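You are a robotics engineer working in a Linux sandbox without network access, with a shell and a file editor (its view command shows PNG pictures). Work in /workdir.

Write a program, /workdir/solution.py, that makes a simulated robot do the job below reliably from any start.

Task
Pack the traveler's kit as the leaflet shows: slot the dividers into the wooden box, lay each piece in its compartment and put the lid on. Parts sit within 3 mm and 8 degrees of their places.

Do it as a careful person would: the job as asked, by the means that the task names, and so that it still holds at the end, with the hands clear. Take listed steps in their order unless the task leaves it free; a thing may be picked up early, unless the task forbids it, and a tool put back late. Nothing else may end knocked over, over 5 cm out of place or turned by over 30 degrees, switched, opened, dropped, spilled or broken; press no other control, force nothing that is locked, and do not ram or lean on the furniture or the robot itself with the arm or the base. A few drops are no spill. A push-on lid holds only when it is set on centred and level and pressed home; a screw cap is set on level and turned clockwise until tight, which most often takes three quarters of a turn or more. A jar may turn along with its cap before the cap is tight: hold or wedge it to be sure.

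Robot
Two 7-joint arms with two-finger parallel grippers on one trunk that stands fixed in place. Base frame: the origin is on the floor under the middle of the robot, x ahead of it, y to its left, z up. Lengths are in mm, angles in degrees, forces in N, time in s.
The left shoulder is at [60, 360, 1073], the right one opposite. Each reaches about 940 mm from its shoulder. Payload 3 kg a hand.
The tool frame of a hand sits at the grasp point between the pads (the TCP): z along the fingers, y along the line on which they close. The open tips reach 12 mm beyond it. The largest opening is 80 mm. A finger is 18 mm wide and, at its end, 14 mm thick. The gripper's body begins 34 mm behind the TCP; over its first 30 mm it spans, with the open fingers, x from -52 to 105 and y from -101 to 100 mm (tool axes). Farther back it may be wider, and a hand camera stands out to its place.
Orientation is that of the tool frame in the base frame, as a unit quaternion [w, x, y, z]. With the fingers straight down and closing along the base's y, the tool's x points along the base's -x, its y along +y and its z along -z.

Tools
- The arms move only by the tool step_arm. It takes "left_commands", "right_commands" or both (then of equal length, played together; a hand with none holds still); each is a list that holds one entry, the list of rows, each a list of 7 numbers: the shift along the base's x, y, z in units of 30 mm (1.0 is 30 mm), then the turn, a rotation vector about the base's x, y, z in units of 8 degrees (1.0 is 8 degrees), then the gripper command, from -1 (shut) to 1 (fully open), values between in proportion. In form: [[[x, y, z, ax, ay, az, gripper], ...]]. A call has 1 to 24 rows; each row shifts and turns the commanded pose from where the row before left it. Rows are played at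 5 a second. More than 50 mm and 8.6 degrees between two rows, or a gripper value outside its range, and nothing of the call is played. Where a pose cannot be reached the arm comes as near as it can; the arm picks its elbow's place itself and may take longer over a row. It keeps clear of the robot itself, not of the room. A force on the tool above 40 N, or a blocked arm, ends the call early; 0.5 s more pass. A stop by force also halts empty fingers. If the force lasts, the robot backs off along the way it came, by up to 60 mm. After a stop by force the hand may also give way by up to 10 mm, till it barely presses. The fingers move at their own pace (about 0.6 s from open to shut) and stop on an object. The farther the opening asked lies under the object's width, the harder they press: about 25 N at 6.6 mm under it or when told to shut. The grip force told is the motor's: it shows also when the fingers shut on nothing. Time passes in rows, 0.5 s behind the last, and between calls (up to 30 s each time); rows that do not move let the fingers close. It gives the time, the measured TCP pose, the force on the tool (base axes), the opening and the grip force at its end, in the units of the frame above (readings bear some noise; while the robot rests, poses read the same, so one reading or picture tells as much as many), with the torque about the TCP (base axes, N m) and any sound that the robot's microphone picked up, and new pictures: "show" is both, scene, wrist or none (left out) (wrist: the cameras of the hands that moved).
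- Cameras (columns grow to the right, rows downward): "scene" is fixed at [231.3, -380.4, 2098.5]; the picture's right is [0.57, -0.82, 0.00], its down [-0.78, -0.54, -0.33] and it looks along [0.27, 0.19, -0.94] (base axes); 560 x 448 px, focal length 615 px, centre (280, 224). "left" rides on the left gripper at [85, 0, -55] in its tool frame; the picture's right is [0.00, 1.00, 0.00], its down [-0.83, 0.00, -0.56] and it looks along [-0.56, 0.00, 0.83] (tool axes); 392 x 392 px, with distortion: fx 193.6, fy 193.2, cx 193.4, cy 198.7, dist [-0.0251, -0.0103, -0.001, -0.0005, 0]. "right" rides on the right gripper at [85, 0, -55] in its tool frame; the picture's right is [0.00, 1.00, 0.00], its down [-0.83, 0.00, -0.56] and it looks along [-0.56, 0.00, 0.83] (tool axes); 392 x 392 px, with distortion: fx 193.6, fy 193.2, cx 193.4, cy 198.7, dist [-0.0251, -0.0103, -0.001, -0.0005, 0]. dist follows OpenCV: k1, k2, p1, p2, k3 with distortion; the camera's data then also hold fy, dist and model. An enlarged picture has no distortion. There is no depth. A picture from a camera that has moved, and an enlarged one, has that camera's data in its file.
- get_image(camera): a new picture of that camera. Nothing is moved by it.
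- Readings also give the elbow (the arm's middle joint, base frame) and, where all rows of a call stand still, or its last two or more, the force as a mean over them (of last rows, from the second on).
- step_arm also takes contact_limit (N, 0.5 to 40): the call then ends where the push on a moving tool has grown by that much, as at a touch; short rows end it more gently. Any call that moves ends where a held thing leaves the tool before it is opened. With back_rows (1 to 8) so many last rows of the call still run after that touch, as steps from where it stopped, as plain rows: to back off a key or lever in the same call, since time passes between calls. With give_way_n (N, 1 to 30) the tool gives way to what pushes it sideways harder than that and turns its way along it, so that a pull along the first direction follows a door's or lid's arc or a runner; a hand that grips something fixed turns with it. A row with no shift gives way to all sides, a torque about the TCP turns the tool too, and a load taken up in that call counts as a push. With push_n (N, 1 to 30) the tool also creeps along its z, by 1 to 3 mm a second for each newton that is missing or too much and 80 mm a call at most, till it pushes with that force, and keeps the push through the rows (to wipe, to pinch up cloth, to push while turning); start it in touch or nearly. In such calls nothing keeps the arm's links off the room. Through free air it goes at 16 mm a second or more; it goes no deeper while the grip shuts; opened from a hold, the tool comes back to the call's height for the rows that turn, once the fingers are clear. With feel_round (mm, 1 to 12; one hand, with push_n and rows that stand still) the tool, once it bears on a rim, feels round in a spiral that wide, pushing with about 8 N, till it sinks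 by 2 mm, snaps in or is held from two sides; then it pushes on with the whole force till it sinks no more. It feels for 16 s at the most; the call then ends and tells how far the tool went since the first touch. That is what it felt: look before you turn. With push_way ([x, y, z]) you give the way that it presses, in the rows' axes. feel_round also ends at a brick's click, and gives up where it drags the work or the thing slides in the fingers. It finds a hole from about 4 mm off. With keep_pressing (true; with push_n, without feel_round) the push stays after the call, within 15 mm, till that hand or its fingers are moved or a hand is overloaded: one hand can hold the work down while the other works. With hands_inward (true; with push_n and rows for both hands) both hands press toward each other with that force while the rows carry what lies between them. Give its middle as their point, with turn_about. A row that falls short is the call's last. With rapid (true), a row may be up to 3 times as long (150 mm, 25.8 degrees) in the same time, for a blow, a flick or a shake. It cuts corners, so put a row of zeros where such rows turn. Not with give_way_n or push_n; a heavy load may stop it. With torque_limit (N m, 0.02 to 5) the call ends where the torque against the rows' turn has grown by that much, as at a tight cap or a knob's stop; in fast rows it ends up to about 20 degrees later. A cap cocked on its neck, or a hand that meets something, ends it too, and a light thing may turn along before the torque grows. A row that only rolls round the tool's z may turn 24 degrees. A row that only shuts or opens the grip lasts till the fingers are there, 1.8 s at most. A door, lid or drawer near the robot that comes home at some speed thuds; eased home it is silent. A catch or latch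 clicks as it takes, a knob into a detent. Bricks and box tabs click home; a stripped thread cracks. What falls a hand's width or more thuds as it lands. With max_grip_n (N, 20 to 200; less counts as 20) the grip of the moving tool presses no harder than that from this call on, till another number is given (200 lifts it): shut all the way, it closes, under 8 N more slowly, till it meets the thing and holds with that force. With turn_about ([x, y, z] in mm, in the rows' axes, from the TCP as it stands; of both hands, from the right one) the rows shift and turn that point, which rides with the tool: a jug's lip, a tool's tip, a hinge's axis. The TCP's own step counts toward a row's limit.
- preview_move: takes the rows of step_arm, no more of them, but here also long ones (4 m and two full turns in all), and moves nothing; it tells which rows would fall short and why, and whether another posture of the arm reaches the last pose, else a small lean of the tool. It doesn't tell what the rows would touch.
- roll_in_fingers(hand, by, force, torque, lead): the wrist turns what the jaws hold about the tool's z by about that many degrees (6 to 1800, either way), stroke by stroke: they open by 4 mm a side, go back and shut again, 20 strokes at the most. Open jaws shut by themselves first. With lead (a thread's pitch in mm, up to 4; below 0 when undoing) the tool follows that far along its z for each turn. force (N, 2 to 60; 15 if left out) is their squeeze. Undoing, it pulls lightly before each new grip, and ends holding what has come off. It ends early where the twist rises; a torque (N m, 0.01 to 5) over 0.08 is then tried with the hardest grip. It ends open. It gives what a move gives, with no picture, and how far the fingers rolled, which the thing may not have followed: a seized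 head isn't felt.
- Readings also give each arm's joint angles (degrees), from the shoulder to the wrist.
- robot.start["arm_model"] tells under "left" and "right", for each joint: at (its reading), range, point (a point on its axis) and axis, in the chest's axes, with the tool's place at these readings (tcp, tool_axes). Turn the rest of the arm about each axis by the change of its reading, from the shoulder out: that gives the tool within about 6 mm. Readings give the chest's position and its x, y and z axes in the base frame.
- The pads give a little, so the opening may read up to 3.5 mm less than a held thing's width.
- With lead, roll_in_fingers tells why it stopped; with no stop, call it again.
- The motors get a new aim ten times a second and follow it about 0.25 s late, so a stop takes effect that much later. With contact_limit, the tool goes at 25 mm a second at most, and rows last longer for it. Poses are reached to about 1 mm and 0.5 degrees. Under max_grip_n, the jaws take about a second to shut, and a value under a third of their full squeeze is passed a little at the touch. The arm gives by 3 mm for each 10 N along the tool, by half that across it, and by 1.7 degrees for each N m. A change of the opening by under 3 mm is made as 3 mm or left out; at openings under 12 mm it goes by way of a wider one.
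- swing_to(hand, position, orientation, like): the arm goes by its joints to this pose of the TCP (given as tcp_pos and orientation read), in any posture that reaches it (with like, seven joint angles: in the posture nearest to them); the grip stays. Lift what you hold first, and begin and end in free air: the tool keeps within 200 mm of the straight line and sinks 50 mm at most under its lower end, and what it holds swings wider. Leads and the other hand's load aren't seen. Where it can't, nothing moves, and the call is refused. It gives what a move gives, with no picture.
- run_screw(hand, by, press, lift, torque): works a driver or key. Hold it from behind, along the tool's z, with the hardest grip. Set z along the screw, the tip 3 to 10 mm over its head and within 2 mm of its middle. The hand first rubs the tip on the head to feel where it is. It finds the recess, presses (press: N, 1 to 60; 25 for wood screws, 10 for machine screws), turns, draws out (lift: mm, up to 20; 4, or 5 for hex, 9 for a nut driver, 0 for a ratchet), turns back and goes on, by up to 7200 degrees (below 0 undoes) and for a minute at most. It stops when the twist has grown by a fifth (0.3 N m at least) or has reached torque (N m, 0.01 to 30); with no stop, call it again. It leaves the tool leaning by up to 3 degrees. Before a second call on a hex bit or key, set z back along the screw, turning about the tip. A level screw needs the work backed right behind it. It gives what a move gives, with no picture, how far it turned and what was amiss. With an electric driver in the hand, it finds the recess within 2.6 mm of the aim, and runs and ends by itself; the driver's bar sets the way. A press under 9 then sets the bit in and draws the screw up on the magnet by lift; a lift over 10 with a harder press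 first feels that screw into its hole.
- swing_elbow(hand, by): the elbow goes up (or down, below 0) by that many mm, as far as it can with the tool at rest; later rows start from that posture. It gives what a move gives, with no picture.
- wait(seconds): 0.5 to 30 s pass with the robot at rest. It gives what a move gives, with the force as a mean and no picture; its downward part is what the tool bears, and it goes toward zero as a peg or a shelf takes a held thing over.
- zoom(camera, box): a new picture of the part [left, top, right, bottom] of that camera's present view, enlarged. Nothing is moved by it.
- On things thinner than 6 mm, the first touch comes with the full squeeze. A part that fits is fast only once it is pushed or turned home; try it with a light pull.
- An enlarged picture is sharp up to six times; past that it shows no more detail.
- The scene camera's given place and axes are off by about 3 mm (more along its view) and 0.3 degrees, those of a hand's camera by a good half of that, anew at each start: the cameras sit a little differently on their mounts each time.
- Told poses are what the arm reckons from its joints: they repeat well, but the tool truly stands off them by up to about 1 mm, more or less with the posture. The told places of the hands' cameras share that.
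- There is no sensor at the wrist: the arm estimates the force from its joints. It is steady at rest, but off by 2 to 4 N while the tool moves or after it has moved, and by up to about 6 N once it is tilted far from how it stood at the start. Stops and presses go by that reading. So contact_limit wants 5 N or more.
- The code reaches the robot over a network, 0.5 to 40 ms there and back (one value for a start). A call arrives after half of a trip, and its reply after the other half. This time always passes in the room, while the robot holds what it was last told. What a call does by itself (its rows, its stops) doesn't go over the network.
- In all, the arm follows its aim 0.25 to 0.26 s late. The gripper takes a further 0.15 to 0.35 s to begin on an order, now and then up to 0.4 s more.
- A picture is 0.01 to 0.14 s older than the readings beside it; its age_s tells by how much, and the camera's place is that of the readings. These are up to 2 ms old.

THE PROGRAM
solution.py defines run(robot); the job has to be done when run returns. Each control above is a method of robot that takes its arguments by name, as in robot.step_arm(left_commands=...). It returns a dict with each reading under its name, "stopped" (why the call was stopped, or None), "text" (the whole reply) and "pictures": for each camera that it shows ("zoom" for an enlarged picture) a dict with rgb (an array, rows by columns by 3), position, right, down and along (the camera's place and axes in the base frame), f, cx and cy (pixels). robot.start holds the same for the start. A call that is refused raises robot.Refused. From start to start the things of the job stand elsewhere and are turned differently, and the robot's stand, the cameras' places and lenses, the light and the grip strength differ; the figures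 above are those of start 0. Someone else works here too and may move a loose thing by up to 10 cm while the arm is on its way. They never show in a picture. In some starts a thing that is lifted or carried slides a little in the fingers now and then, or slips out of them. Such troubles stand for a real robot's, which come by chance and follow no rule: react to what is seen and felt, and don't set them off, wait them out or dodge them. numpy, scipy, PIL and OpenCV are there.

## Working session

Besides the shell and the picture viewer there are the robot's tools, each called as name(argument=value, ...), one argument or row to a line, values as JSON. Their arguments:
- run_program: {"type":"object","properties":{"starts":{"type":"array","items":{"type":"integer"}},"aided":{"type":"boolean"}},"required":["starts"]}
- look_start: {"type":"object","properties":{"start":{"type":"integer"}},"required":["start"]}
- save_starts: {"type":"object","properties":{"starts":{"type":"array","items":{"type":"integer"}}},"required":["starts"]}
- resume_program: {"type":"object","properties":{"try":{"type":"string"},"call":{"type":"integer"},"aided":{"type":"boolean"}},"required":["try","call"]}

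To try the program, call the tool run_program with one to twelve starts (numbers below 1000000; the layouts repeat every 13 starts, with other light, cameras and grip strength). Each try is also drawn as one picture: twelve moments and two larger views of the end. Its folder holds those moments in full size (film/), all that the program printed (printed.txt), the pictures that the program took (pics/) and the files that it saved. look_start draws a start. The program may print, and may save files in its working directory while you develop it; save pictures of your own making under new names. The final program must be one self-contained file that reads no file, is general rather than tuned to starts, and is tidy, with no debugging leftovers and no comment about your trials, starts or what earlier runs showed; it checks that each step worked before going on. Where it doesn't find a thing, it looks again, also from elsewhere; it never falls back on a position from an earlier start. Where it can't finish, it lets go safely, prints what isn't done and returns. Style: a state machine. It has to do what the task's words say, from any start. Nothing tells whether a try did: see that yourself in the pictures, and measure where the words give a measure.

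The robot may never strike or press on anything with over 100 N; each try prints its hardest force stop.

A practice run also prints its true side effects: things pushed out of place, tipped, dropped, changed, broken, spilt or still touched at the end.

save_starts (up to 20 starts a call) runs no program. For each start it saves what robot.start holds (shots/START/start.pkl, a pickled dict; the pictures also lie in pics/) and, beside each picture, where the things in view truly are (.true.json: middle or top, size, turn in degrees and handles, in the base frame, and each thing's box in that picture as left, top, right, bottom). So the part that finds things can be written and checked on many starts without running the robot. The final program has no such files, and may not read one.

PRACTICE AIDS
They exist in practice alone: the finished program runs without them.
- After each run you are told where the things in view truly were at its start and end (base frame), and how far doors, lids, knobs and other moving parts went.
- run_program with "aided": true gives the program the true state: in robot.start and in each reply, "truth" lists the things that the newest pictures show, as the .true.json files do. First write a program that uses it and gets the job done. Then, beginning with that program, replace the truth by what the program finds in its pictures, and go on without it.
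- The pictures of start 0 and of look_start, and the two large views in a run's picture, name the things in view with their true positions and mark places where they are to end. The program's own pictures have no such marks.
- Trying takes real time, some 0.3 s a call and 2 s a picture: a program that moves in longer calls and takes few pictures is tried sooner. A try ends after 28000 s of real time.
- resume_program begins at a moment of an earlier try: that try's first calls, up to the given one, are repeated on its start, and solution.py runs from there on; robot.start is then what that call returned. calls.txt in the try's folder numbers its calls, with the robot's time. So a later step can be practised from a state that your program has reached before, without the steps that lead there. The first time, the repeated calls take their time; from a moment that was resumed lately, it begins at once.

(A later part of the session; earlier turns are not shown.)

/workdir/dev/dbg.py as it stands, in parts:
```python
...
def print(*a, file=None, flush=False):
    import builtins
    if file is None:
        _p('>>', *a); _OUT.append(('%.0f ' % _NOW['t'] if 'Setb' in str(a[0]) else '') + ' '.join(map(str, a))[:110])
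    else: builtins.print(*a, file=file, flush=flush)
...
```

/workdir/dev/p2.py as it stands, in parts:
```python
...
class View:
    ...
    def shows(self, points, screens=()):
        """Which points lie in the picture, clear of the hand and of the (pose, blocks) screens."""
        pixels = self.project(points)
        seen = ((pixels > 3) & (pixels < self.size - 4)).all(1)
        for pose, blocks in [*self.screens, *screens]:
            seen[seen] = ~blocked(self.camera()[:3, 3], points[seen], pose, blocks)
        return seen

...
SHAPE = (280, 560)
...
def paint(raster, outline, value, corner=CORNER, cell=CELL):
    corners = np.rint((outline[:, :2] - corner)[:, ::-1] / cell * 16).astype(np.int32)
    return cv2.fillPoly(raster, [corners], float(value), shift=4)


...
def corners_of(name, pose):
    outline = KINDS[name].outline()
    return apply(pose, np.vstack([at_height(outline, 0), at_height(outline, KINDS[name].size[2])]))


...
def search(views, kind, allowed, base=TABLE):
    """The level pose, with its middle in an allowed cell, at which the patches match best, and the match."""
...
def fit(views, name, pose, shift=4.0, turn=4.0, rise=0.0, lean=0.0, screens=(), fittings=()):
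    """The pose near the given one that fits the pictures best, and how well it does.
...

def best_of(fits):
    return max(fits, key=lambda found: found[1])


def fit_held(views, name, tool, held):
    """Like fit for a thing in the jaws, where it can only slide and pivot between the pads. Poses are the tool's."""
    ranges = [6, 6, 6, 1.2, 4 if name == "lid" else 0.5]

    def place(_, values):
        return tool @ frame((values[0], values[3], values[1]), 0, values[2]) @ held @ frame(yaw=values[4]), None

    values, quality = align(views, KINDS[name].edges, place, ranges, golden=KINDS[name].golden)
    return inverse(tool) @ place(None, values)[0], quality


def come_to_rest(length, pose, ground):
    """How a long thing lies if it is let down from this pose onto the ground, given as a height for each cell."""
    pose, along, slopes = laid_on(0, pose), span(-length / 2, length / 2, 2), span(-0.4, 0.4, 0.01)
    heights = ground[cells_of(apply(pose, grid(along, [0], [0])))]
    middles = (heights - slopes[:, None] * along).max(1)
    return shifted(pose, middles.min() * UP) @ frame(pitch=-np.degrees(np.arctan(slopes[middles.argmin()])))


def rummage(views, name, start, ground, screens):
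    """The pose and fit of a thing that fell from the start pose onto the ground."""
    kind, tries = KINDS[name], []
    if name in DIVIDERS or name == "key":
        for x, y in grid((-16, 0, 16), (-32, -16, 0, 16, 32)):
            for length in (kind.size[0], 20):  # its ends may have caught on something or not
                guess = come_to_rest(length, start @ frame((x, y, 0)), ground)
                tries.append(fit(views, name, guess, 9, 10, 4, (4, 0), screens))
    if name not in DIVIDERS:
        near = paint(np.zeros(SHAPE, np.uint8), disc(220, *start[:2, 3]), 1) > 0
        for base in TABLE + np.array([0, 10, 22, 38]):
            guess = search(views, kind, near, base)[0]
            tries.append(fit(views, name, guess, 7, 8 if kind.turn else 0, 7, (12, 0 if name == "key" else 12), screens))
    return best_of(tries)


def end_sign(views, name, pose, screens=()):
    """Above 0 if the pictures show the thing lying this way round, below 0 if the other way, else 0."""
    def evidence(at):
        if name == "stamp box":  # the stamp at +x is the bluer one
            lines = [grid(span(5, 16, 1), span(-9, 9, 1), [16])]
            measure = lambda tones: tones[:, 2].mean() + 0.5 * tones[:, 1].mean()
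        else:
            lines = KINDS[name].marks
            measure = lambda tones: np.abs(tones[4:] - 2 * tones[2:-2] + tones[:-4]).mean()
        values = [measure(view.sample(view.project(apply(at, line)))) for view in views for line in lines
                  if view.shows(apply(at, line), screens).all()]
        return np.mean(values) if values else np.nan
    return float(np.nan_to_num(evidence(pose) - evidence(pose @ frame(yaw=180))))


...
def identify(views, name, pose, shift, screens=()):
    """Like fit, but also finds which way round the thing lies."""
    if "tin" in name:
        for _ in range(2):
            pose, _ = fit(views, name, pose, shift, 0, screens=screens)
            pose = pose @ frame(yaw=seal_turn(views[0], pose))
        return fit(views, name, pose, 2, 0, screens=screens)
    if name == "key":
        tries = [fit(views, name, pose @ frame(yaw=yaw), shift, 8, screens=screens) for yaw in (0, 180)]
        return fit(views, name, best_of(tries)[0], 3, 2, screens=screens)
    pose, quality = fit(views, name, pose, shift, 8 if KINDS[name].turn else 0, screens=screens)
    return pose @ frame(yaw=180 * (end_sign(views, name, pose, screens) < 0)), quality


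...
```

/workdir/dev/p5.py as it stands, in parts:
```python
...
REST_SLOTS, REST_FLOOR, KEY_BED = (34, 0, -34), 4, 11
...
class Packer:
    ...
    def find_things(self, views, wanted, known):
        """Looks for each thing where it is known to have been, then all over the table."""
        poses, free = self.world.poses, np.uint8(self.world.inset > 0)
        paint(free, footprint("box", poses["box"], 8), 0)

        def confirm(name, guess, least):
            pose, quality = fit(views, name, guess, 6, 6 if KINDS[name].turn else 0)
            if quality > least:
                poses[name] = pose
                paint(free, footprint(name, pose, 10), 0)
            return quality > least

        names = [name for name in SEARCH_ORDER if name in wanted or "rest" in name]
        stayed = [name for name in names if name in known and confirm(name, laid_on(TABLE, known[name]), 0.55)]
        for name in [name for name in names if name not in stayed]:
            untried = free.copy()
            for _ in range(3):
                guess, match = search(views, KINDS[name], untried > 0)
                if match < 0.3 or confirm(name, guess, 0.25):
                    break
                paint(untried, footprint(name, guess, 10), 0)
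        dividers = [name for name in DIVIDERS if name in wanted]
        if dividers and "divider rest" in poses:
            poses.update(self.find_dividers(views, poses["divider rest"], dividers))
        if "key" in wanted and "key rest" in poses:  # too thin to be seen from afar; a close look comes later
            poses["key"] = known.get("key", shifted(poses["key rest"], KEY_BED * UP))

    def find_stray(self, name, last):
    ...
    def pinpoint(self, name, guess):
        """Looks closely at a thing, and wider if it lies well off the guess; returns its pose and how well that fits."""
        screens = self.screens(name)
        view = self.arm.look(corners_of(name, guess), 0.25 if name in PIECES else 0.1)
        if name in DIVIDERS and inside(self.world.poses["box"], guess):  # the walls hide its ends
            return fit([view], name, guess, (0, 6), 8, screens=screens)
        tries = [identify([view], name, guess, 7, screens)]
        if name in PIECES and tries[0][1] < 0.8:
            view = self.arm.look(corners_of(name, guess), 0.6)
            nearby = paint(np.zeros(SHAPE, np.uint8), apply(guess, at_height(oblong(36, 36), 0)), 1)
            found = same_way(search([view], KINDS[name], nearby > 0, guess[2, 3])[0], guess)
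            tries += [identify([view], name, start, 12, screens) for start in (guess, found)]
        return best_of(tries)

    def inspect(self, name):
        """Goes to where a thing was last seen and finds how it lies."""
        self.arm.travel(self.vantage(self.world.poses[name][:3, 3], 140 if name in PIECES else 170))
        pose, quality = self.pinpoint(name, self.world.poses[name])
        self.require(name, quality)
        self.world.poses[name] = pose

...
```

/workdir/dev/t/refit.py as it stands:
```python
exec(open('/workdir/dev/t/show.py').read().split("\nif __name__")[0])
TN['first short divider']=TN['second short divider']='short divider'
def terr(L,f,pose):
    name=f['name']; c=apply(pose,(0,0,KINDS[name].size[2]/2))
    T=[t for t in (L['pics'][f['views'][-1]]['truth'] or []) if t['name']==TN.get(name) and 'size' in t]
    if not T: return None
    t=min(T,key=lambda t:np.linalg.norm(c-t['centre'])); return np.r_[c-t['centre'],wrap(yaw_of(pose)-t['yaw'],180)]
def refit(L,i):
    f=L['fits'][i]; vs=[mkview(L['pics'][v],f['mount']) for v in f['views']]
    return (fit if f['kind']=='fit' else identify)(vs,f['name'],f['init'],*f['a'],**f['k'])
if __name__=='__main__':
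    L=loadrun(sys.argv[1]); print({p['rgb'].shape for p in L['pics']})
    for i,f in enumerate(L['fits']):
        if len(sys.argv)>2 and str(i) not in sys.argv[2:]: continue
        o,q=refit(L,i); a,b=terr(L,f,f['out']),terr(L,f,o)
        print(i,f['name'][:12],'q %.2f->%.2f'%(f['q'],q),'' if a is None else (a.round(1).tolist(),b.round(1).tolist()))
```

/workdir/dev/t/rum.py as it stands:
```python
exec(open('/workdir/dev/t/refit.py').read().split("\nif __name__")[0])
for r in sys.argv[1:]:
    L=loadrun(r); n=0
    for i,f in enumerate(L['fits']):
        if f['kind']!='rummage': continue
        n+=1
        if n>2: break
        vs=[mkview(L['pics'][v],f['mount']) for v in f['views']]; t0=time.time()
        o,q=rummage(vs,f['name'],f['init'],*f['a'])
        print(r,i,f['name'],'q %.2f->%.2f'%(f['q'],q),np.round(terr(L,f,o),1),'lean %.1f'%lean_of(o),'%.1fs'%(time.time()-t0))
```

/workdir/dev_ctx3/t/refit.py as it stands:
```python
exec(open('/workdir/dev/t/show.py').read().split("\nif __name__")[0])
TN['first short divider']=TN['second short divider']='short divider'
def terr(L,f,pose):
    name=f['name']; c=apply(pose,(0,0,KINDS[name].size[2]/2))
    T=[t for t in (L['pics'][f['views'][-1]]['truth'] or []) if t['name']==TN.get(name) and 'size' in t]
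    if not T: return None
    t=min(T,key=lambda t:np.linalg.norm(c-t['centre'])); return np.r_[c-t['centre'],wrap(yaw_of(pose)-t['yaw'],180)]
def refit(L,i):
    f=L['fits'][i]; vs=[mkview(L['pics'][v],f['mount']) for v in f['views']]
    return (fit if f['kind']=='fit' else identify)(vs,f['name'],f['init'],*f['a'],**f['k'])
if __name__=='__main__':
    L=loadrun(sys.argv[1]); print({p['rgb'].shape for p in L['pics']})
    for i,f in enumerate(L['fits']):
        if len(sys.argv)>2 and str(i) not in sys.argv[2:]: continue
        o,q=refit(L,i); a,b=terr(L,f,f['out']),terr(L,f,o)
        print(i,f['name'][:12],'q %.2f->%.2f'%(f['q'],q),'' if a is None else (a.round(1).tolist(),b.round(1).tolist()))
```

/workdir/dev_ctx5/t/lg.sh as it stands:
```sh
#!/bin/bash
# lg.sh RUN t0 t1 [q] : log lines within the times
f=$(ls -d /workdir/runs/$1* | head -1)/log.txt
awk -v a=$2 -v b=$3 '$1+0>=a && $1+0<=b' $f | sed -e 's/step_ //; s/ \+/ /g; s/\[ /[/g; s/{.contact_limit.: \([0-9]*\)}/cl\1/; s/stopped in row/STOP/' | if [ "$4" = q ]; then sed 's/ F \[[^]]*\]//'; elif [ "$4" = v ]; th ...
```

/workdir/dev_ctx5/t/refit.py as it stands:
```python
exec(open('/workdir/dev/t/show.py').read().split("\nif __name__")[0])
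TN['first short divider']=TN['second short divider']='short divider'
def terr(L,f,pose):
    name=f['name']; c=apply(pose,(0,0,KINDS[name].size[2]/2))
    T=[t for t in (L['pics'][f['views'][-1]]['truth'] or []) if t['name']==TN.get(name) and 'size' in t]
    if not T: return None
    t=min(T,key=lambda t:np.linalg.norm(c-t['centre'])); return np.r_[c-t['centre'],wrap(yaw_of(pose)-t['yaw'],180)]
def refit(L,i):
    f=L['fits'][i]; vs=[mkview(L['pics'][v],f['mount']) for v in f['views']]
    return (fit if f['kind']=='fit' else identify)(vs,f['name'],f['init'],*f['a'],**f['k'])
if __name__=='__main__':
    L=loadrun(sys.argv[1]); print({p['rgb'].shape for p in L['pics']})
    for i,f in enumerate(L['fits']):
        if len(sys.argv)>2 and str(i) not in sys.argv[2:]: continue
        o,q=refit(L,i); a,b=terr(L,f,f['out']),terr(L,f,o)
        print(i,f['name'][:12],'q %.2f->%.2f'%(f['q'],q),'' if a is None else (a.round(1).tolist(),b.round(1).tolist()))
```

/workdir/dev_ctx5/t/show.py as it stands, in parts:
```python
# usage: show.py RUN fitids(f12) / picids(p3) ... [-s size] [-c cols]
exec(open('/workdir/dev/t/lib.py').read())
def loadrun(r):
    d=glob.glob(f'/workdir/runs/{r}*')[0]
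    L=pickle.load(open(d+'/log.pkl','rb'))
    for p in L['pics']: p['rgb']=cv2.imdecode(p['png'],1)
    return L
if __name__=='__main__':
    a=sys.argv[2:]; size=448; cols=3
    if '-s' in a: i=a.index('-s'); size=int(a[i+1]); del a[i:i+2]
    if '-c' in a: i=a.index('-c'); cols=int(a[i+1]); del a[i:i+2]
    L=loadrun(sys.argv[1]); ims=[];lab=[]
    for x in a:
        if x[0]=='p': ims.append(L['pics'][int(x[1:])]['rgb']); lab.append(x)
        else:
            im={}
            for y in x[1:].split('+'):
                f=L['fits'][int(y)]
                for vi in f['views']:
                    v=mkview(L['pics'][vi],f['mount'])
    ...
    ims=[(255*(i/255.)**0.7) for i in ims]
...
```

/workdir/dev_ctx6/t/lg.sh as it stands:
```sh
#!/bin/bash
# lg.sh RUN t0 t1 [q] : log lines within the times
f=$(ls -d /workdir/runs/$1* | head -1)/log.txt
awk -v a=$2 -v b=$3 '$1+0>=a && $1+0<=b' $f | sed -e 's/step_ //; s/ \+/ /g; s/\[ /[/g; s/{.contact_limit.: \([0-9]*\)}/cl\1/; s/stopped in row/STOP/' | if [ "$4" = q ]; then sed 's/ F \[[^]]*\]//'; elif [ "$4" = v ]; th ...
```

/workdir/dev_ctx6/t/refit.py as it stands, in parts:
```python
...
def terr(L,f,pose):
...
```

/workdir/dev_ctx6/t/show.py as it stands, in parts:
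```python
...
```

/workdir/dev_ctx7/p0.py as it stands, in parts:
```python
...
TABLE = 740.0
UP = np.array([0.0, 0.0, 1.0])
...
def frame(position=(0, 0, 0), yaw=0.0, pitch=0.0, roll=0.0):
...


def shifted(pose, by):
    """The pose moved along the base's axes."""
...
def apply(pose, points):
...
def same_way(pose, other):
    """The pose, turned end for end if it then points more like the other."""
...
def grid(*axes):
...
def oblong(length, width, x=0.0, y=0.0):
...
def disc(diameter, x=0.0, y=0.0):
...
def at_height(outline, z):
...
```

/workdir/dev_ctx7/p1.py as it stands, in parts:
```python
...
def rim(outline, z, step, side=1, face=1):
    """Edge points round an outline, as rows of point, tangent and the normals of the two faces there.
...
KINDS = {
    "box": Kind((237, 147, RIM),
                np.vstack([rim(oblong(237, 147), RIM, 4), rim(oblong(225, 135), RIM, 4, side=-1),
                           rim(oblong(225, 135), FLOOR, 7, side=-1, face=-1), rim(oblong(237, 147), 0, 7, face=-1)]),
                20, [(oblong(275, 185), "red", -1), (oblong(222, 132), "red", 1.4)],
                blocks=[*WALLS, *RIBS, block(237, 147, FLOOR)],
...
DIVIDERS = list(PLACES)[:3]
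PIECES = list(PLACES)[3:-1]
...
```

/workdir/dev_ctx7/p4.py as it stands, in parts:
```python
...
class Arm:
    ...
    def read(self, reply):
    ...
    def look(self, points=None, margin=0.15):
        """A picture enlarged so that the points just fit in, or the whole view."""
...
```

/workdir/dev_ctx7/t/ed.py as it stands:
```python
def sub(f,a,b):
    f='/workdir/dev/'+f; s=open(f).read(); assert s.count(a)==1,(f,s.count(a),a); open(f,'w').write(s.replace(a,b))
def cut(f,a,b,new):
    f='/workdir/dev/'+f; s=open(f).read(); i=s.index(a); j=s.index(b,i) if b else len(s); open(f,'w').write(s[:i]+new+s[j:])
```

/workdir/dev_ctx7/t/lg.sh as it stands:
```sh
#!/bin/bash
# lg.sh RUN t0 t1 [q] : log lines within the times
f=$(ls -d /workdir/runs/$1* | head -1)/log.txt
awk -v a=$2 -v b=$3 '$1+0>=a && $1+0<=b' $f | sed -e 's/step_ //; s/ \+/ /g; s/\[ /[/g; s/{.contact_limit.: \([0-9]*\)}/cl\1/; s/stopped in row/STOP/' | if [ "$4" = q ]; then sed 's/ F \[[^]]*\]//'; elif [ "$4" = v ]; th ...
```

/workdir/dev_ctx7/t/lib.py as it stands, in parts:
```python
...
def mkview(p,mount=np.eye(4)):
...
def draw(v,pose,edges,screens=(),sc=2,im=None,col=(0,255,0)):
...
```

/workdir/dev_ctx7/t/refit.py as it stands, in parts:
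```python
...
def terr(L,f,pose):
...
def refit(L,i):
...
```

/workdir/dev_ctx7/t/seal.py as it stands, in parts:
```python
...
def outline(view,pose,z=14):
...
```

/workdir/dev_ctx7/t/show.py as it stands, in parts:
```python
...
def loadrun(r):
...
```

```bash
cd /workdir && python3 dev/t/ev.py 031; W=170 dev/t/lg.sh 031_start66 520 1000 v | grep -v "fit.* \(lid\|divider rest\|pink\|stamp\|teal\|red\|tree\|manila\|bee\)\|ident.*\(pink\|stamp\|teal\|red\|tree\|manila\|bee\)\|sign\|off \|held\|slip" | head -90
```

```text
31_start60 bee  -1.4,-0.1>-1.7,0.3 T-1.5,-0.4/0 | tree 0.1,-0.7>0.2,-0.7 T0.6,-0.9/0 | teal 0.6,-0.6 T0.9,-0.4 | stam -0.6,0.3>-0.6,0.5 T-0.9,0.5/0 | pink -0.3,-0.0>-0.5,0.3 T-1.3,-0.0/0 | mani 0.4,0.4>0.4,0.4 T-0.0,0.6/0 | red  -0.7,-0.1>-0.7,-0.1 T-0.2,-0.3 | key 0.4,-0.1 T1.1,1.5/0
31_start61 bee  -0.7,-1.9>0.6,-0.2 T0.4,-0.4/0 | tree -0.3,0.7>-0.0,1.4 T0.2,1.0/0 | teal 0.6,-0.4 T1.2,0.1 | stam -0.2,-0.1>-0.1,0.3 T-0.4,-0.3/0 | pink 0.4,-0.3>0.5,-0.5 T0.3,-0.7/0 | mani -0.3,0.3>-0.3,0.3 T-0.1,-0.3/0 | red  0.5,-0.5>0.5,-0.5 T0.0,-0.7 | key 0.0,0.1 T1.1,1.5/0
31_start62 bee  -0.0,0.5>0.2,0.0 T0.3,-0.2/0 | tree 0.2,-0.8>0.6,-1.3 T0.6,-1.4/0 | teal -1.1,0.1 T-0.6,-0.1 | stam 0.1,0.1>0.2,0.5 T-0.4,-0.2/0 | pink 0.7,0.1>0.7,0.3 T1.0,-0.1/0 | mani 1.4,0.6>1.4,0.6 T1.3,-0.2/0 | red  0.6,0.2>0.5,0.2 T0.3,-0.1 | key 0.3,0.8 T1.2,0.8/0
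31_start63 bee  -0.7,0.2>-0.0,0.6 T0.8,0.9/0 | tree 0.3,0.3>0.3,0.2 T0.2,0.7/0 | teal -0.5,-0.2 T-1.1,-0.7 | stam 0.1,0.5>0.1,1.1 T0.2,1.3/0 | pink 0.3,-0.1>0.3,-0.3 T0.3,-0.1/0 | mani -0.1,0.4>-0.0,0.5 T-0.3,-0.1/0 | red  0.2,-0.2>0.1,-0.1 T-0.2,0.3 | key -1.3,0.5 T0.7,0.9/0
31_start64 bee  -1.1,0.6>-1.0,0.6 T-0.5,-0.5/1 | tree -0.0,-1.0>0.0,-1.3 T1.1,-1.7/0 | teal -0.2,0.4 T-0.4,-0.7 | stam -0.2,0.7>-0.2,0.6 T0.3,0.1/0 | pink 0.0,0.1>0.1,0.1 T0.2,0.4/0 | mani 0.6,0.6>0.9,0.6 T1.0,0.0/0 | red  -1.2,0.6>-1.2,0.6 T-0.4,0.2 | key 0.2,0.4 T1.1,1.1/0
31_start65 bee  -0.5,-0.0>-0.7,0.2 T0.2,0.2/0 | tree -0.1,0.1>-0.1,0.2 T0.7,0.2/-1 | teal -0.6,-0.4 T-0.6,-0.2 | stam 0.1,0.2>0.1,0.3 T-0.3,0.7/0 | pink -0.6,-0.0>-0.6,-0.0 T-0.3,0.1/-1 | mani 0.7,0.4>0.8,0.4 T0.3,-0.0/0 | red  -1.2,0.2>-1.2,0.2 T-0.7,0.8 | key 0.3,0.3 T1.3,1.0/0
31_start66 bee  -0.1,0.8 T-0.3,1.6/0 | tree -1.0,2.5>-0.7,0.2 T-0.6,0.1/0 | teal -0.1,-0.9 T-1.0,-0.9 | stam -0.4,-0.0 T-0.9,0.3/0 | pink 0.1,-0.4 T-0.6,-0.2/0 | mani 0.9,0.4 T1.4,0.5/0 | red  -0.1,0.2 T-0.7,-0.0
31_start67 bee  -0.6,0.6>-0.9,0.6 T0.2,0.1/0 | tree 0.3,-1.5>0.4,-1.4 T0.7,-1.9/0 | teal 0.3,-0.6 T0.2,-0.3 | stam 0.5,0.2>0.4,0.4 T0.8,-0.3/0 | pink 0.7,-0.1>0.7,-0.0 T0.7,-0.9/0 | mani 0.8,0.7>1.0,0.7 T0.3,0.0/0 | red  0.1,0.2>0.3,0.1 T0.1,-0.3 | key 1.2,0.2 T2.3,1.0/0
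 530.5 STATE lay teal tape
 539.1 fit89 box v[71] q0.29 [761.6 -133.4 743.3] -74.2/0.0 moved [-5.6 6.7 3.3] -1.8 err [55.6 3.6 3.3] -6.2 tilt 0
 539.1 SETBACK the box is not where it was
 539.1 >> Setback: the box is not where it was.
 539.1 STATE recover teal tape
 541.2 STATE put_back teal tape
 552.4 STATE survey teal tape
 570.6 fit90 box v[72, 73, 74] q0.94 [705.9 -137.4 740.3] 111.4/0.0 moved [-0.2 -2. 0.3] -2.6 err [-0.1 -0.4 0.3] 179.4 tilt 0
 570.6 fit98 key rest v[72, 73, 74] q0.48 [666.6 -239.4 740. ] 106.1/0.0 moved [0.5 2.9 0. ] -1.2 err [14.6 4.6 0.5] 174.1 tilt 0
 570.6 fit100 key rest v[72, 73, 74] q0.72 [651.7 -244.5 740. ] 111.4/0.0 moved [1.5 -0.3 0. ] -1.1 err [-0.3 -0.5 0.5] 179.4 tilt 0
 570.6 STATE choose teal tape
 577.7 STATE plan_packing teal tape
 577.7 STATE fetch teal tape
 591.9 STATE lay teal tape
 598.0 fit105 box v[79] q0.83 [706. -137.6 740.3] -68.5/0.0 moved [0.3 -0. 0.3] 0.1 err [0. -0.6 0.3] -0.5 tilt 0
 604.8 STATE choose teal tape
 604.8 STATE verify teal tape
 610.3 fit106 box v[80] q0.95 [706.4 -137.7 740.2] -68.5/0.0 moved [0.2 0.3 0.2] 0.0 err [0.4 -0.7 0.2] -0.5 tilt 0
 610.3 fit107 box v[81] q0.92 [706.3 -137.6 740.2] -68.5/0.0 moved [-0.1 -0. 0. ] 0.0 err [0.3 -0.6 0.2] -0.5 tilt 0
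 610.3 STATE choose teal tape
 613.4 STATE plan_packing stamp box
 613.4 STATE plan_clearing stamp box
 613.4 STATE fetch stamp box
 628.4 STATE stage stamp box
 639.1 STATE choose stamp box
 648.9 STATE plan_packing stamp box
 648.9 STATE fetch stamp box
 659.5 STATE lay stamp box
 668.2 fit115 box v[89] q0.83 [706.1 -137. 740.4] -68.3/0.0 moved [-0.8 -0. 0.4] 0.2 err [0.1 0. 0.4] -0.3 tilt 0
 674.9 STATE choose stamp box
 674.9 STATE verify stamp box
 683.4 fit116 box v[90] q0.93 [706.6 -137.4 740.2] -68.5/0.0 moved [0.6 0.4 0.2] -0.2 err [0.6 -0.4 0.2] -0.5 tilt 0
 683.4 fit117 box v[91] q0.66 [706.9 -137.1 740.2] -68.5/0.0 moved [-0.2 0.4 0. ] -0.0 err [0.9 -0.1 0.2] -0.5 tilt 0
 683.4 STATE choose stamp box
 689.3 STATE plan_packing pink tickets
 689.3 STATE fetch pink tickets
 702.6 STATE lay pink tickets
 711.8 fit123 box v[97] q0.95 [706.2 -137.4 739.9] -68.5/0.0 moved [-0.2 -0.3 -0.1] -0.1 err [0.2 -0.4 -0.1] -0.5 tilt 0
 718.6 STATE choose pink tickets
 718.6 STATE verify pink tickets
 727.0 fit124 box v[98] q0.96 [706.4 -137.5 740.5] -68.5/0.0 moved [0.2 0. 0.5] 0.0 err [0.4 -0.5 0.5] -0.5 tilt 0
 727.0 fit125 box v[99] q0.98 [706.4 -137.5 740.5] -68.5/0.0 moved [0. 0. 0.] -0.0 err [0.4 -0.5 0.5] -0.5 tilt 0
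 727.0 STATE choose pink tickets
 730.9 STATE plan_packing manila tags
 730.9 STATE fetch manila tags
 750.0 STATE lay manila tags
 755.1 fit131 box v[105] q0.87 [706.3 -137.3 740.2] -68.5/0.0 moved [-0.2 0.1 0.2] -0.0 err [0.3 -0.3 0.2] -0.5 tilt 0
 762.0 STATE choose manila tags
 762.0 STATE verify manila tags
 770.7 fit132 box v[106] q0.92 [705.9 -137.7 740. ] -68.6/0.0 moved [0.3 -0.6 -0. ] -0.1 err [-0.1 -0.7 -0. ] 0.4 tilt 0
 770.7 fit133 box v[107] q0.95 [705.9 -137.8 740. ] -68.6/0.0 moved [0.1 -0.1 0. ] -0.0 err [-0.1 -0.8 -0. ] 0.4 tilt 0
 770.7 STATE choose manila tags
 774.5 STATE plan_packing red tape
 774.5 STATE fetch red tape
 785.6 STATE lay red tape
 790.7 fit139 box v[113] q0.85 [706.2 -137.9 740.2] -68.5/0.0 moved [0.2 0.2 0.2] 0.1 err [0.2 -0.9 0.2] 0.5 tilt 0
 797.3 STATE choose red tape
 797.3 STATE verify red tape
 802.8 fit140 box v[114] q0.95 [706. -137.7 740. ] -68.6/0.0 moved [-0.2 -0.1 0. ] -0.0 err [0. -0.7 0. ] 0.4 tilt 0
 802.8 fit141 box v[115] q0.98 [706. -137.8 740. ] -68.6/0.0 moved [0. -0. 0.] 0.0 err [0. -0.8 0. ] 0.4 tilt 0
 802.8 STATE choose red tape
 805.8 ident143 key v[117] q0.71 [671.7 -236.3 751. ] 112.0/0.0 moved [1.8 -2.8 0. ] 4.9 err [16.7 7.7 0.2] -180.0 tilt 0
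 805.8 ident144 key v[118] q0.62 [672.4 -236.9 751. ] 112.1/0.0 moved [1.1 -3.3 0. ] 5.0 err [17.4 7.1 0.2] -179.9 tilt 0
 805.8 ident145 key v[118] q0.51 [666.5 -221.6 751. ] 111.6/0.0 moved [-0.6 -2.5 0. ] -0.9 err [11.5 22.4 0.2] 179.6 tilt 0
 805.8 STATE plan_packing key
 805.8 STATE plan_clearing key
 805.8 SETBACK no way to the key was found
 805.8 >> Setback: no way to the key was found.
 805.8 STATE recover key
 808.0 STATE survey key
 820.5 fit146 box v[119, 120, 121] q0.94 [706.1 -137.7 740.1] 111.3/0.0 moved [0.2 -0.2 0.1] -2.7 err [0.1 -0.7 0.1] -179.7 tilt 0
 820.5 fit149 key rest v[119, 120, 121] q0.74 [651.6 -244.8 740. ] 111.5/0.0 moved [-0.2 0.2 0. ] 0.1 err [-0.4 -0.8 0.5] 179.5 tilt 0
 829.0 rummage150 key v[122, 123] q0.54 [641.6 -160. 762.3] -69.0/0.2 moved [82. -0.7 22.3] 179.0 err [-13.4 84. 11.6] -1.0 tilt 0
 829.0 STATE choose key
 836.4 ident151 key v[124] q0.40 [640.2 -161.8 762.3] 109.9/0.2 moved [1.1 -2. 0. ] 178.9 err [-14.8 82.3 11.6] 177.9 tilt 0
 836.4 ident152 key v[125] q0.29 [639.2 -159.3 762.3] 110.7/0.2 moved [-1.6 -2. 0. ] 179.7 err [-15.8 84.8 11.6] 178.7 tilt 0
 836.4 ident153 key v[125] q0.39 [636.4 -151.7 762.3] 110.5/0.0 moved [0.9 -2.1 0. ] 178.0 err [-18.6 92.3 11.6] 178.5 tilt 0
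 836.4 SETBACK the key is not where it was
 836.4 >> Setback: the key is not where it was.
 836.4 STATE recover key
 838.6 STATE survey key
 850.5 fit154 box v[126, 127, 128] q0.94 [706. -137.6 740.4] 111.3/0.0 moved [0.4 -0.2 0.4] -2.7 err [0. -0.6 0.4] -179.7 tilt 0
 850.5 fit157 key rest v[126, 127, 128] q0.74 [651.5 -244.4 740. ] 111.6/0.0 moved [0.4 -0. 0. ] 0.1 err [-0.5 -0.4 0.5] 179.6 tilt 0
 859.2 rummage158 key v[129, 130] q0.42 [645.4 -185. 746.2] -72.2/9.7 moved [24.7 -5.4 6.2] -3.2 err [-9.7 59.3 -4.6] -4.2 tilt 0
 859.2 STATE choose key
 866.4 ident159 key v[131] q0.22 [640.3 -162.5 762.3] 110.4/0.2 moved [1.9 -2.2 0. ] 179.4 err [-14.7 81.5 11.6] 178.4 tilt 0
 866.4 ident160 key v[132] q0.35 [639.3 -159.2 762.3] 110.4/0.2 moved [-1.6 -2. 0. ] 179.5 err [-15.8 84.8 11.6] 178.4 tilt 0
 866.4 ident161 key v[132] q0.42 [636.5 -152.1 762.3] 110.6/0.0 moved [1.4 -2.2 0. ] 178.1 err [-18.5 91.9 11.6] 178.6 tilt 0
 866.4 STATE plan_packing key
 866.4 STATE fetch key
```

```bash
cd /workdir && python3 dev/t/show.py 031_start66 f143 f145 f150 p122 p124 p131 -s 500 -c 3; W=170 dev/t/lg.sh 031_start66 866 1000 v | grep -v "fit.* \(lid\|divider rest\|pink\|stamp\|teal\|red\|tree\|manila\|bee\)\|sign\|off \|held\|slip" | head -50
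```

```text
 866.4 ident159 key v[131] q0.22 [640.3 -162.5 762.3] 110.4/0.2 moved [1.9 -2.2 0. ] 179.4 err [-14.7 81.5 11.6] 178.4 tilt 0
 866.4 ident160 key v[132] q0.35 [639.3 -159.2 762.3] 110.4/0.2 moved [-1.6 -2. 0. ] 179.5 err [-15.8 84.8 11.6] 178.4 tilt 0
 866.4 ident161 key v[132] q0.42 [636.5 -152.1 762.3] 110.6/0.0 moved [1.4 -2.2 0. ] 178.1 err [-18.5 91.9 11.6] 178.6 tilt 0
 866.4 STATE plan_packing key
 866.4 STATE fetch key
 875.2 fit162 key v[133] q0.34 [642. -152.9 762.3] 109.8/0.0 moved [-2.7 -4.8 0. ] -0.8 err [-13. 91.1 11.6] 177.8 tilt 0
 879.0 SETBACK the fingers met something on their way down to the key
 879.0 >> Setback: the fingers met something on their way down to the key.
 879.0 STATE recover key
 881.2 STATE survey key
 895.8 fit163 box v[134, 135, 136] q0.93 [706.1 -137.5 740.2] 111.3/0.0 moved [-0.4 -2.1 0.2] -2.7 err [0.1 -0.5 0.2] -179.7 tilt 0
 895.8 fit166 key rest v[134, 135, 136] q0.72 [651.7 -244.7 740. ] 111.5/0.0 moved [-0.3 -0.1 0. ] -0.1 err [-0.3 -0.7 0.5] 179.5 tilt 0
 905.8 rummage167 key v[137, 138] q0.68 [670.2 -55.7 764.2] 110.7/1.2 moved [78.4 -65.5 24.2] 0.1 err [15.2 188.3 13.5] 178.7 tilt 0
 905.8 STATE choose key
 914.9 ident168 key v[139] q0.56 [673.1 -63. 764.4] 111.2/1.2 moved [-7.9 -0.1 0. ] 0.5 err [18.1 181. 13.6] 179.2 tilt 0
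 914.9 ident169 key v[140] q0.48 [673.2 -62.9 764.4] 107.5/1.2 moved [-7.8 -0.2 0. ] -3.2 err [18.2 181.1 13.6] 175.5 tilt 0
 914.9 ident170 key v[140] q0.41 [671.2 -60.6 764.2] -71.4/0.0 moved [0.6 2.8 0. ] 176.1 err [16.2 183.4 13.5] -3.4 tilt 0
 914.9 STATE plan_packing key
 914.9 STATE plan_clearing key
 914.9 SETBACK no way to the key was found
 914.9 >> Setback: no way to the key was found.
 914.9 STATE recover key
 917.2 STATE survey key
 930.0 fit171 box v[141, 142, 143] q0.94 [706. -137.7 740.3] 111.3/0.0 moved [0.3 -0.1 0.3] -2.7 err [-0. -0.7 0.3] -179.7 tilt 0
 930.0 fit174 key rest v[141, 142, 143] q0.74 [651.5 -244.7 740. ] 111.4/0.0 moved [0.1 0.2 0. ] -0.1 err [-0.5 -0.7 0.5] 179.4 tilt 0
 941.5 rummage175 key v[144, 145] q0.77 [674.8 -56.3 743.3] 111.5/0.6 moved [5.7 -4. 3.3] 0.3 err [19.8 187.8 -7.4] 179.5 tilt 0
 941.5 STATE choose key
 941.5 STATE slide_box key
 957.9 fit176 box v[146] q0.83 [706.1 -138. 740.1] -68.6/0.0 moved [0.3 -0. 0.1] 0.1 err [0.1 -1. 0.1] 0.4 tilt 0
 965.4 fit177 box v[147] q0.90 [705.9 -137.4 740. ] -68.6/0.0 moved [-0.6 0.1 0. ] -0.0 err [-0.1 -0.4 0. ] 0.4 tilt 0
 983.2 fit178 box v[148] q0.83 [721.7 -177. 740.2] -58.9/0.0 moved [-0.7 0.1 0.2] -0.2 err [-0.3 -1. 0.2] 0.1 tilt 0
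 983.2 STATE choose key
 986.7 ident179 key v[149] q0.20 [669.6 -52.8 743.3] -68.5/0.6 moved [5.2 3.6 -0. ] 180.0 err [14.5 191.3 -7.5] -0.5 tilt 0
 986.7 ident180 key v[150] q0.21 [685.7 -65. 743.4] -74.4/0.6 moved [-12.1 -6.9 -0. ] 174.1 err [30.7 179. -7.3] -6.4 tilt 0
 986.7 ident181 key v[150] q0.86 [692.8 -66.1 743.3] -148.8/0.0 moved [1.4 -3.2 0. ] -178.8 err [37.8 177.9 -7.4] -80.8 tilt 0
 986.7 STATE plan_packing key
 986.7 STATE plan_clearing key
 986.7 SETBACK no way to the key was found
 986.7 >> Setback: no way to the key was found.
 986.7 STATE recover key
 986.7 STATE finish key
 992.1 >> Not done: key, lid
```

View /workdir/view/a.png

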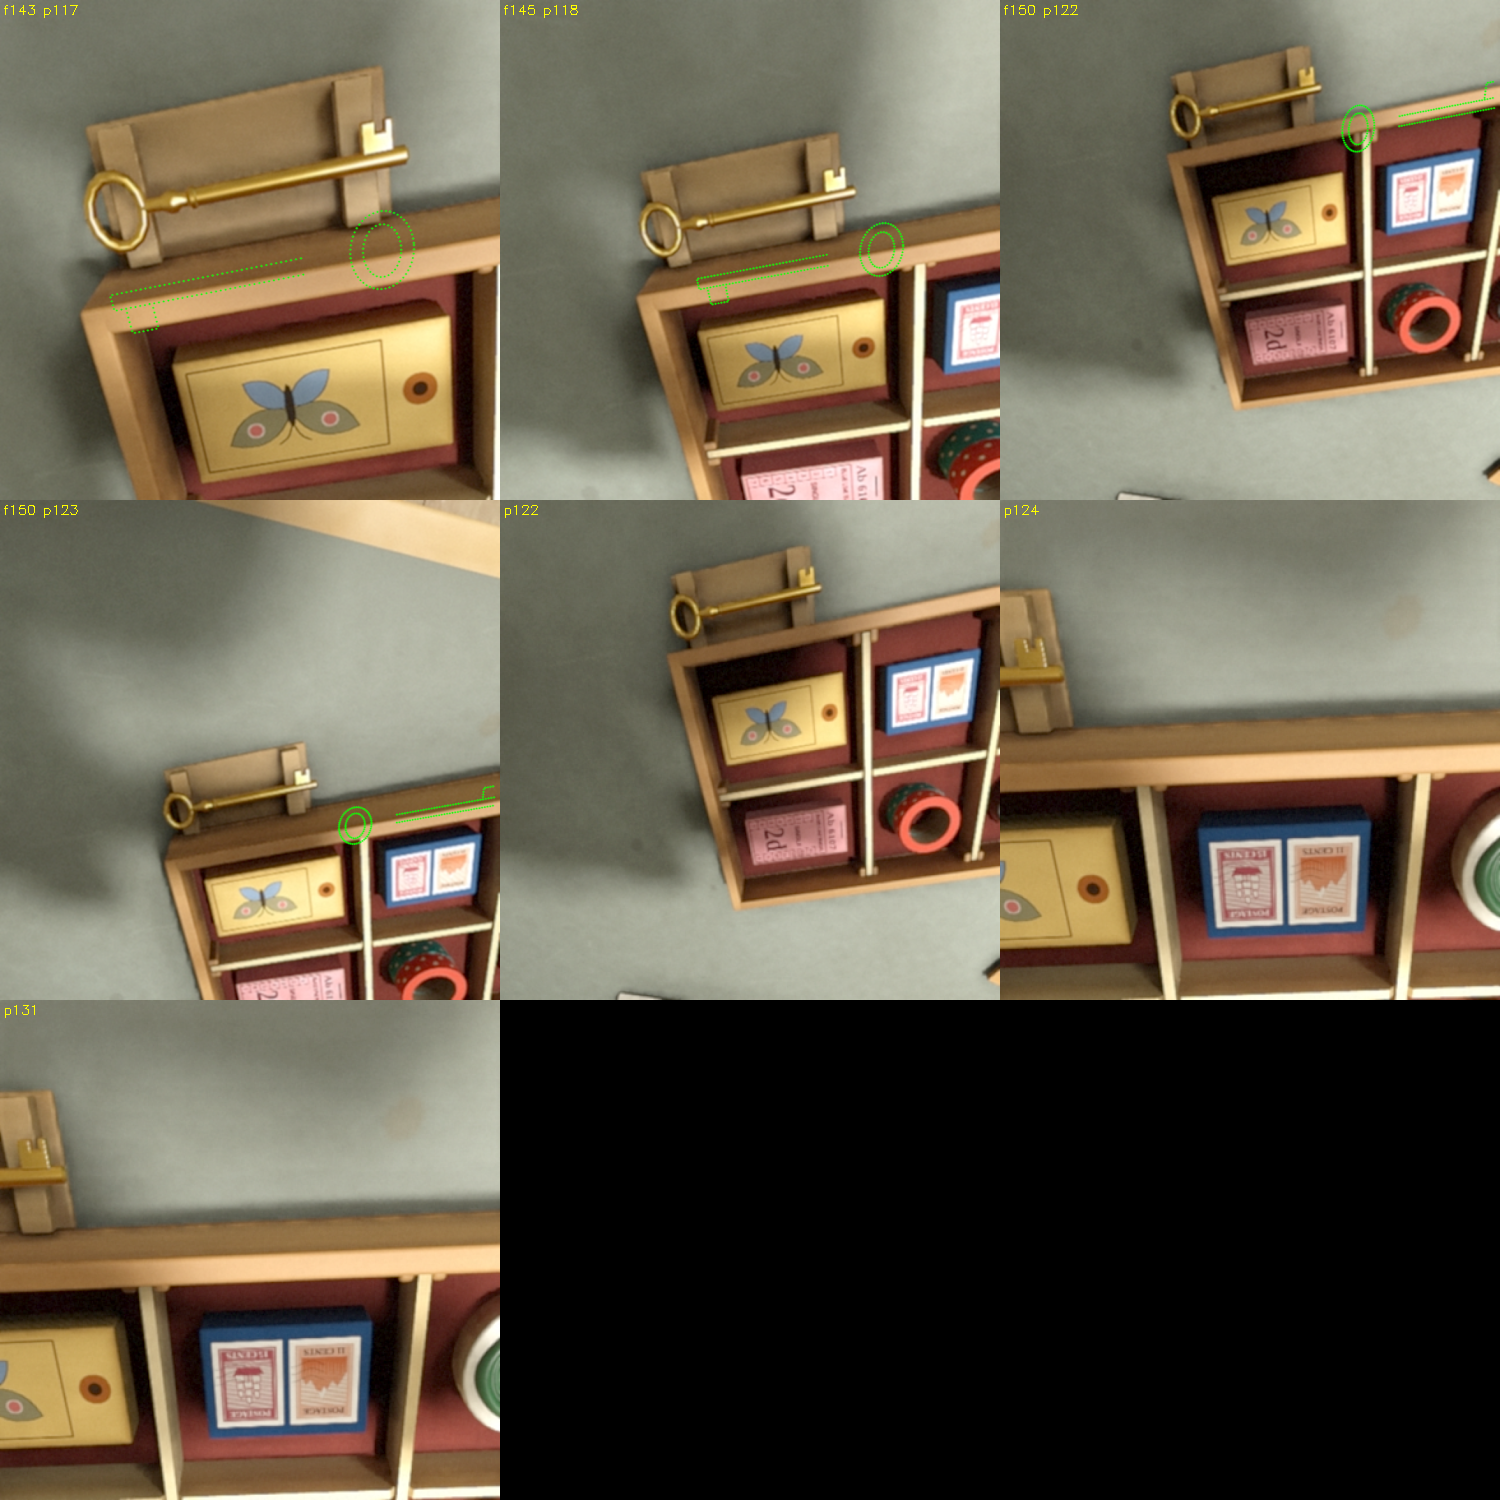

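```bash
cd /workdir && cat > /tmp/e.py <<'EOF'
exec(open('/workdir/dev/t/ed.py').read())
cut('p2.py', 'def best_of(', 'def fit_held', '''def exposed(views, name, pose, screens):
    """How far a fit at that pose can be trusted: less and less as more of the thing would be out of sight."""
    top = apply(pose, rim(KINDS[name].outline(), KINDS[name].size[2], 2)[:, :3])
    return min(1.0, np.mean([view.shows(top, screens).mean() for view in views]) / 0.7) ** 2


def best_of(fits, views, name, screens):
    """The best of these (pose, quality) fits, with the quality that is left once hidden parts are allowed for."""
    return max(((pose, quality * exposed(views, name, pose, screens)) for pose, quality in fits), key=lambda found: found[1])


''')
cut('p2.py', 'def rummage(', 'def end_sign', '''def rummage(views, name, start, ground, screens):
    """The pose and fit of a thing that fell from the start pose onto the ground."""
    kind, tries = KINDS[name], []
    if name in DIVIDERS or name == "key":
        for x, y in grid((-16, 0, 16), (-32, -16, 0, 16, 32)):
            for length in (kind.size[0], 20):  # its ends may have caught on something or not
                guess = come_to_rest(length, start @ frame((x, y, 0)), ground)
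                tries += [fit(views, name, guess @ frame(yaw=yaw), 9, 10, 4, (4, 0), screens) for yaw in np.arange(0, kind.turn, 180)]
    if name not in DIVIDERS:
        near = paint(np.zeros(SHAPE, np.uint8), disc(220, *start[:2, 3]), 1) > 0
        support = cv2.dilate(ground, np.ones((15, 15)))
        for base in TABLE + np.array([0, 10, 22, 38]):
            guess = search(views, kind, near & (ground < base + 7) & (support > base - 9), base)[0]
            tries.append(fit(views, name, guess, 7, 8 if kind.turn else 0, 7, (12, 0 if name == "key" else 12), screens))
    return best_of(tries, views, name, screens)


''')
sub('p2.py', "return fit(views, name, best_of(tries)[0], 3, 2, screens=screens)", "return fit(views, name, best_of(tries, views, name, screens)[0], 3, 2, screens=screens)")
cut('p5.py', '        tries = [identify([view], name, guess, 7, screens)]', '    def inspect', '''        first = best_of([identify([view], name, guess, 7, screens)], [view], name, screens)
        if name not in PIECES or first[1] > 0.8:
            return first
        view = self.arm.look(corners_of(name, guess), 0.6)
        nearby = paint(np.zeros(SHAPE, np.uint8), apply(guess, at_height(oblong(36, 36), 0)), 1)
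        found = same_way(search([view], KINDS[name], nearby > 0, guess[2, 3])[0], guess)
        second = best_of([identify([view], name, start, 12, screens) for start in (guess, found)], [view], name, screens)
        return first if first[1] > second[1] else second

''')
sub('p5.py', '''            poses["key"] = known.get("key", shifted(poses["key rest"], KEY_BED * UP))
''', '''            astray = "key" in known and np.linalg.norm((known["key"] - known["key rest"])[:3, 3] - KEY_BED * UP) > 8
            poses["key"] = known["key"] if astray else shifted(poses["key rest"], KEY_BED * UP)
''')
EOF
python3 /tmp/e.py; sed -i 's/if n>2: break/if n>4: break/' dev/t/rum.py; OMP_NUM_THREADS=1 python3 dev/t/rum.py 031_start66 028_start43 030_start57 030_start59 031_start6{0,2,3,4,5}
cat > /tmp/x.py <<'EOF'
exec(open('/workdir/dev/t/refit.py').read().split("\nif __name__")[0])
from collections import defaultdict
E=defaultdict(list)
for r in sorted(glob.glob('/workdir/runs/029*')+glob.glob('/workdir/runs/031*')):
    L=loadrun(r.split('/')[-1])
    for i,f in enumerate(L['fits']):
        if f['kind']!='ident': continue
        vs=[mkview(L['pics'][v],f['mount']) for v in f['views']]
        e=exposed(vs,f['name'],f['out'],f['a'][1]); E[f['name']].append(e)
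        if e<.9: print(r[-11:],i,f['name'],round(e,2),round(f['q'],2),terr(L,f,f['out']).round(0))
print({k:(len(v),round(min(v),2)) for k,v in E.items()})
EOF
python3 /tmp/x.py
```

```text
031_start66 150 key q 0.54->0.80 [89.2 26.3  0.2 -2.2] lean 3.1 6.7s
031_start66 158 key q 0.42->0.40 [-9.7 59.3 -4.6 -4.2] lean 9.7 6.3s
031_start66 167 key q 0.68->0.68 [ 15.2 188.3  13.5  -1.3] lean 1.2 6.7s
031_start66 175 key q 0.77->0.79 [ 37.3 224.8  -2.1 -90. ] lean 1.4 6.1s
028_start43 32 long divider q 0.98->0.98 [ 0.3 -1.2 -0.3 -0.3] lean 0.1 3.9s
028_start43 45 long divider q 0.99->0.98 [ 0.3 -7.5 -0.4 -0.4] lean 0.1 4.1s
030_start57 32 long divider q 0.66->0.81 [ 0.6  0.1  0.1 -0.2] lean 9.0 4.4s
030_start59 35 long divider q 0.97->0.97 [-0.3  0.5  0.3 -0.2] lean 0.2 4.3s
030_start59 100 tree tin q 0.45->0.43 [  0.5   0.8  -3.5 -17. ] lean 22.9 0.5s
030_start59 115 tree tin q 0.39->0.39 [ -0.5   4.7   1.  -17. ] lean 27.3 0.6s
030_start59 126 tree tin q 0.36->0.36 [  0.1   4.6  -8.6 -17. ] lean 17.2 0.6s
031_start66 81 teal tape 0.83 0.17 [-28.  20.   0.  18.]
031_start66 82 teal tape 0.83 0.15 [-27.  20.   0.  18.]
{'long divider': (25, 1.0), 'first short divider': (12, 1.0), 'second short divider': (13, 1.0), 'bee tin': (83, 1.0), 'tree tin': (53, 1.0), 'teal tape': (33, np.float64(0.83)), 'stamp box': (40, 1.0), 'pink tickets': (37, 1.0), 'manila tags': (42, 1.0), 'red tape': (39, 1.0), 'key': (46, 1.0)}
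```

```bash
cd /workdir && cat > /tmp/x.py <<'EOF'
exec(open('/workdir/dev/t/refit.py').read().split("\nif __name__")[0])
L=loadrun('031_start66'); ims=[]
for i in (150,167,175):
    f=L['fits'][i]; vs=[mkview(L['pics'][v],f['mount']) for v in f['views']]
    o,q=rummage(vs,f['name'],f['init'],*f['a']); print(vs[0].rgb.shape,q,exposed(vs,'key',o,f['a'][1]))
    ims+=[cv2.resize(draw(v,o,KINDS['key'].edges,f['a'][1],sc=1.5),(640,640)) for v in vs]
im=np.vstack([np.hstack(ims[0::2]),np.hstack(ims[1::2])]); cv2.imwrite('/workdir/view/a.png',im[...,::-1])
EOF
python3 /tmp/x.py
```

```text
(392, 392, 3) 0.7954545454545454 1.0
(392, 392, 3) 0.6842105263157895 1.0
(392, 392, 3) 0.7878787878787878 1.0
```

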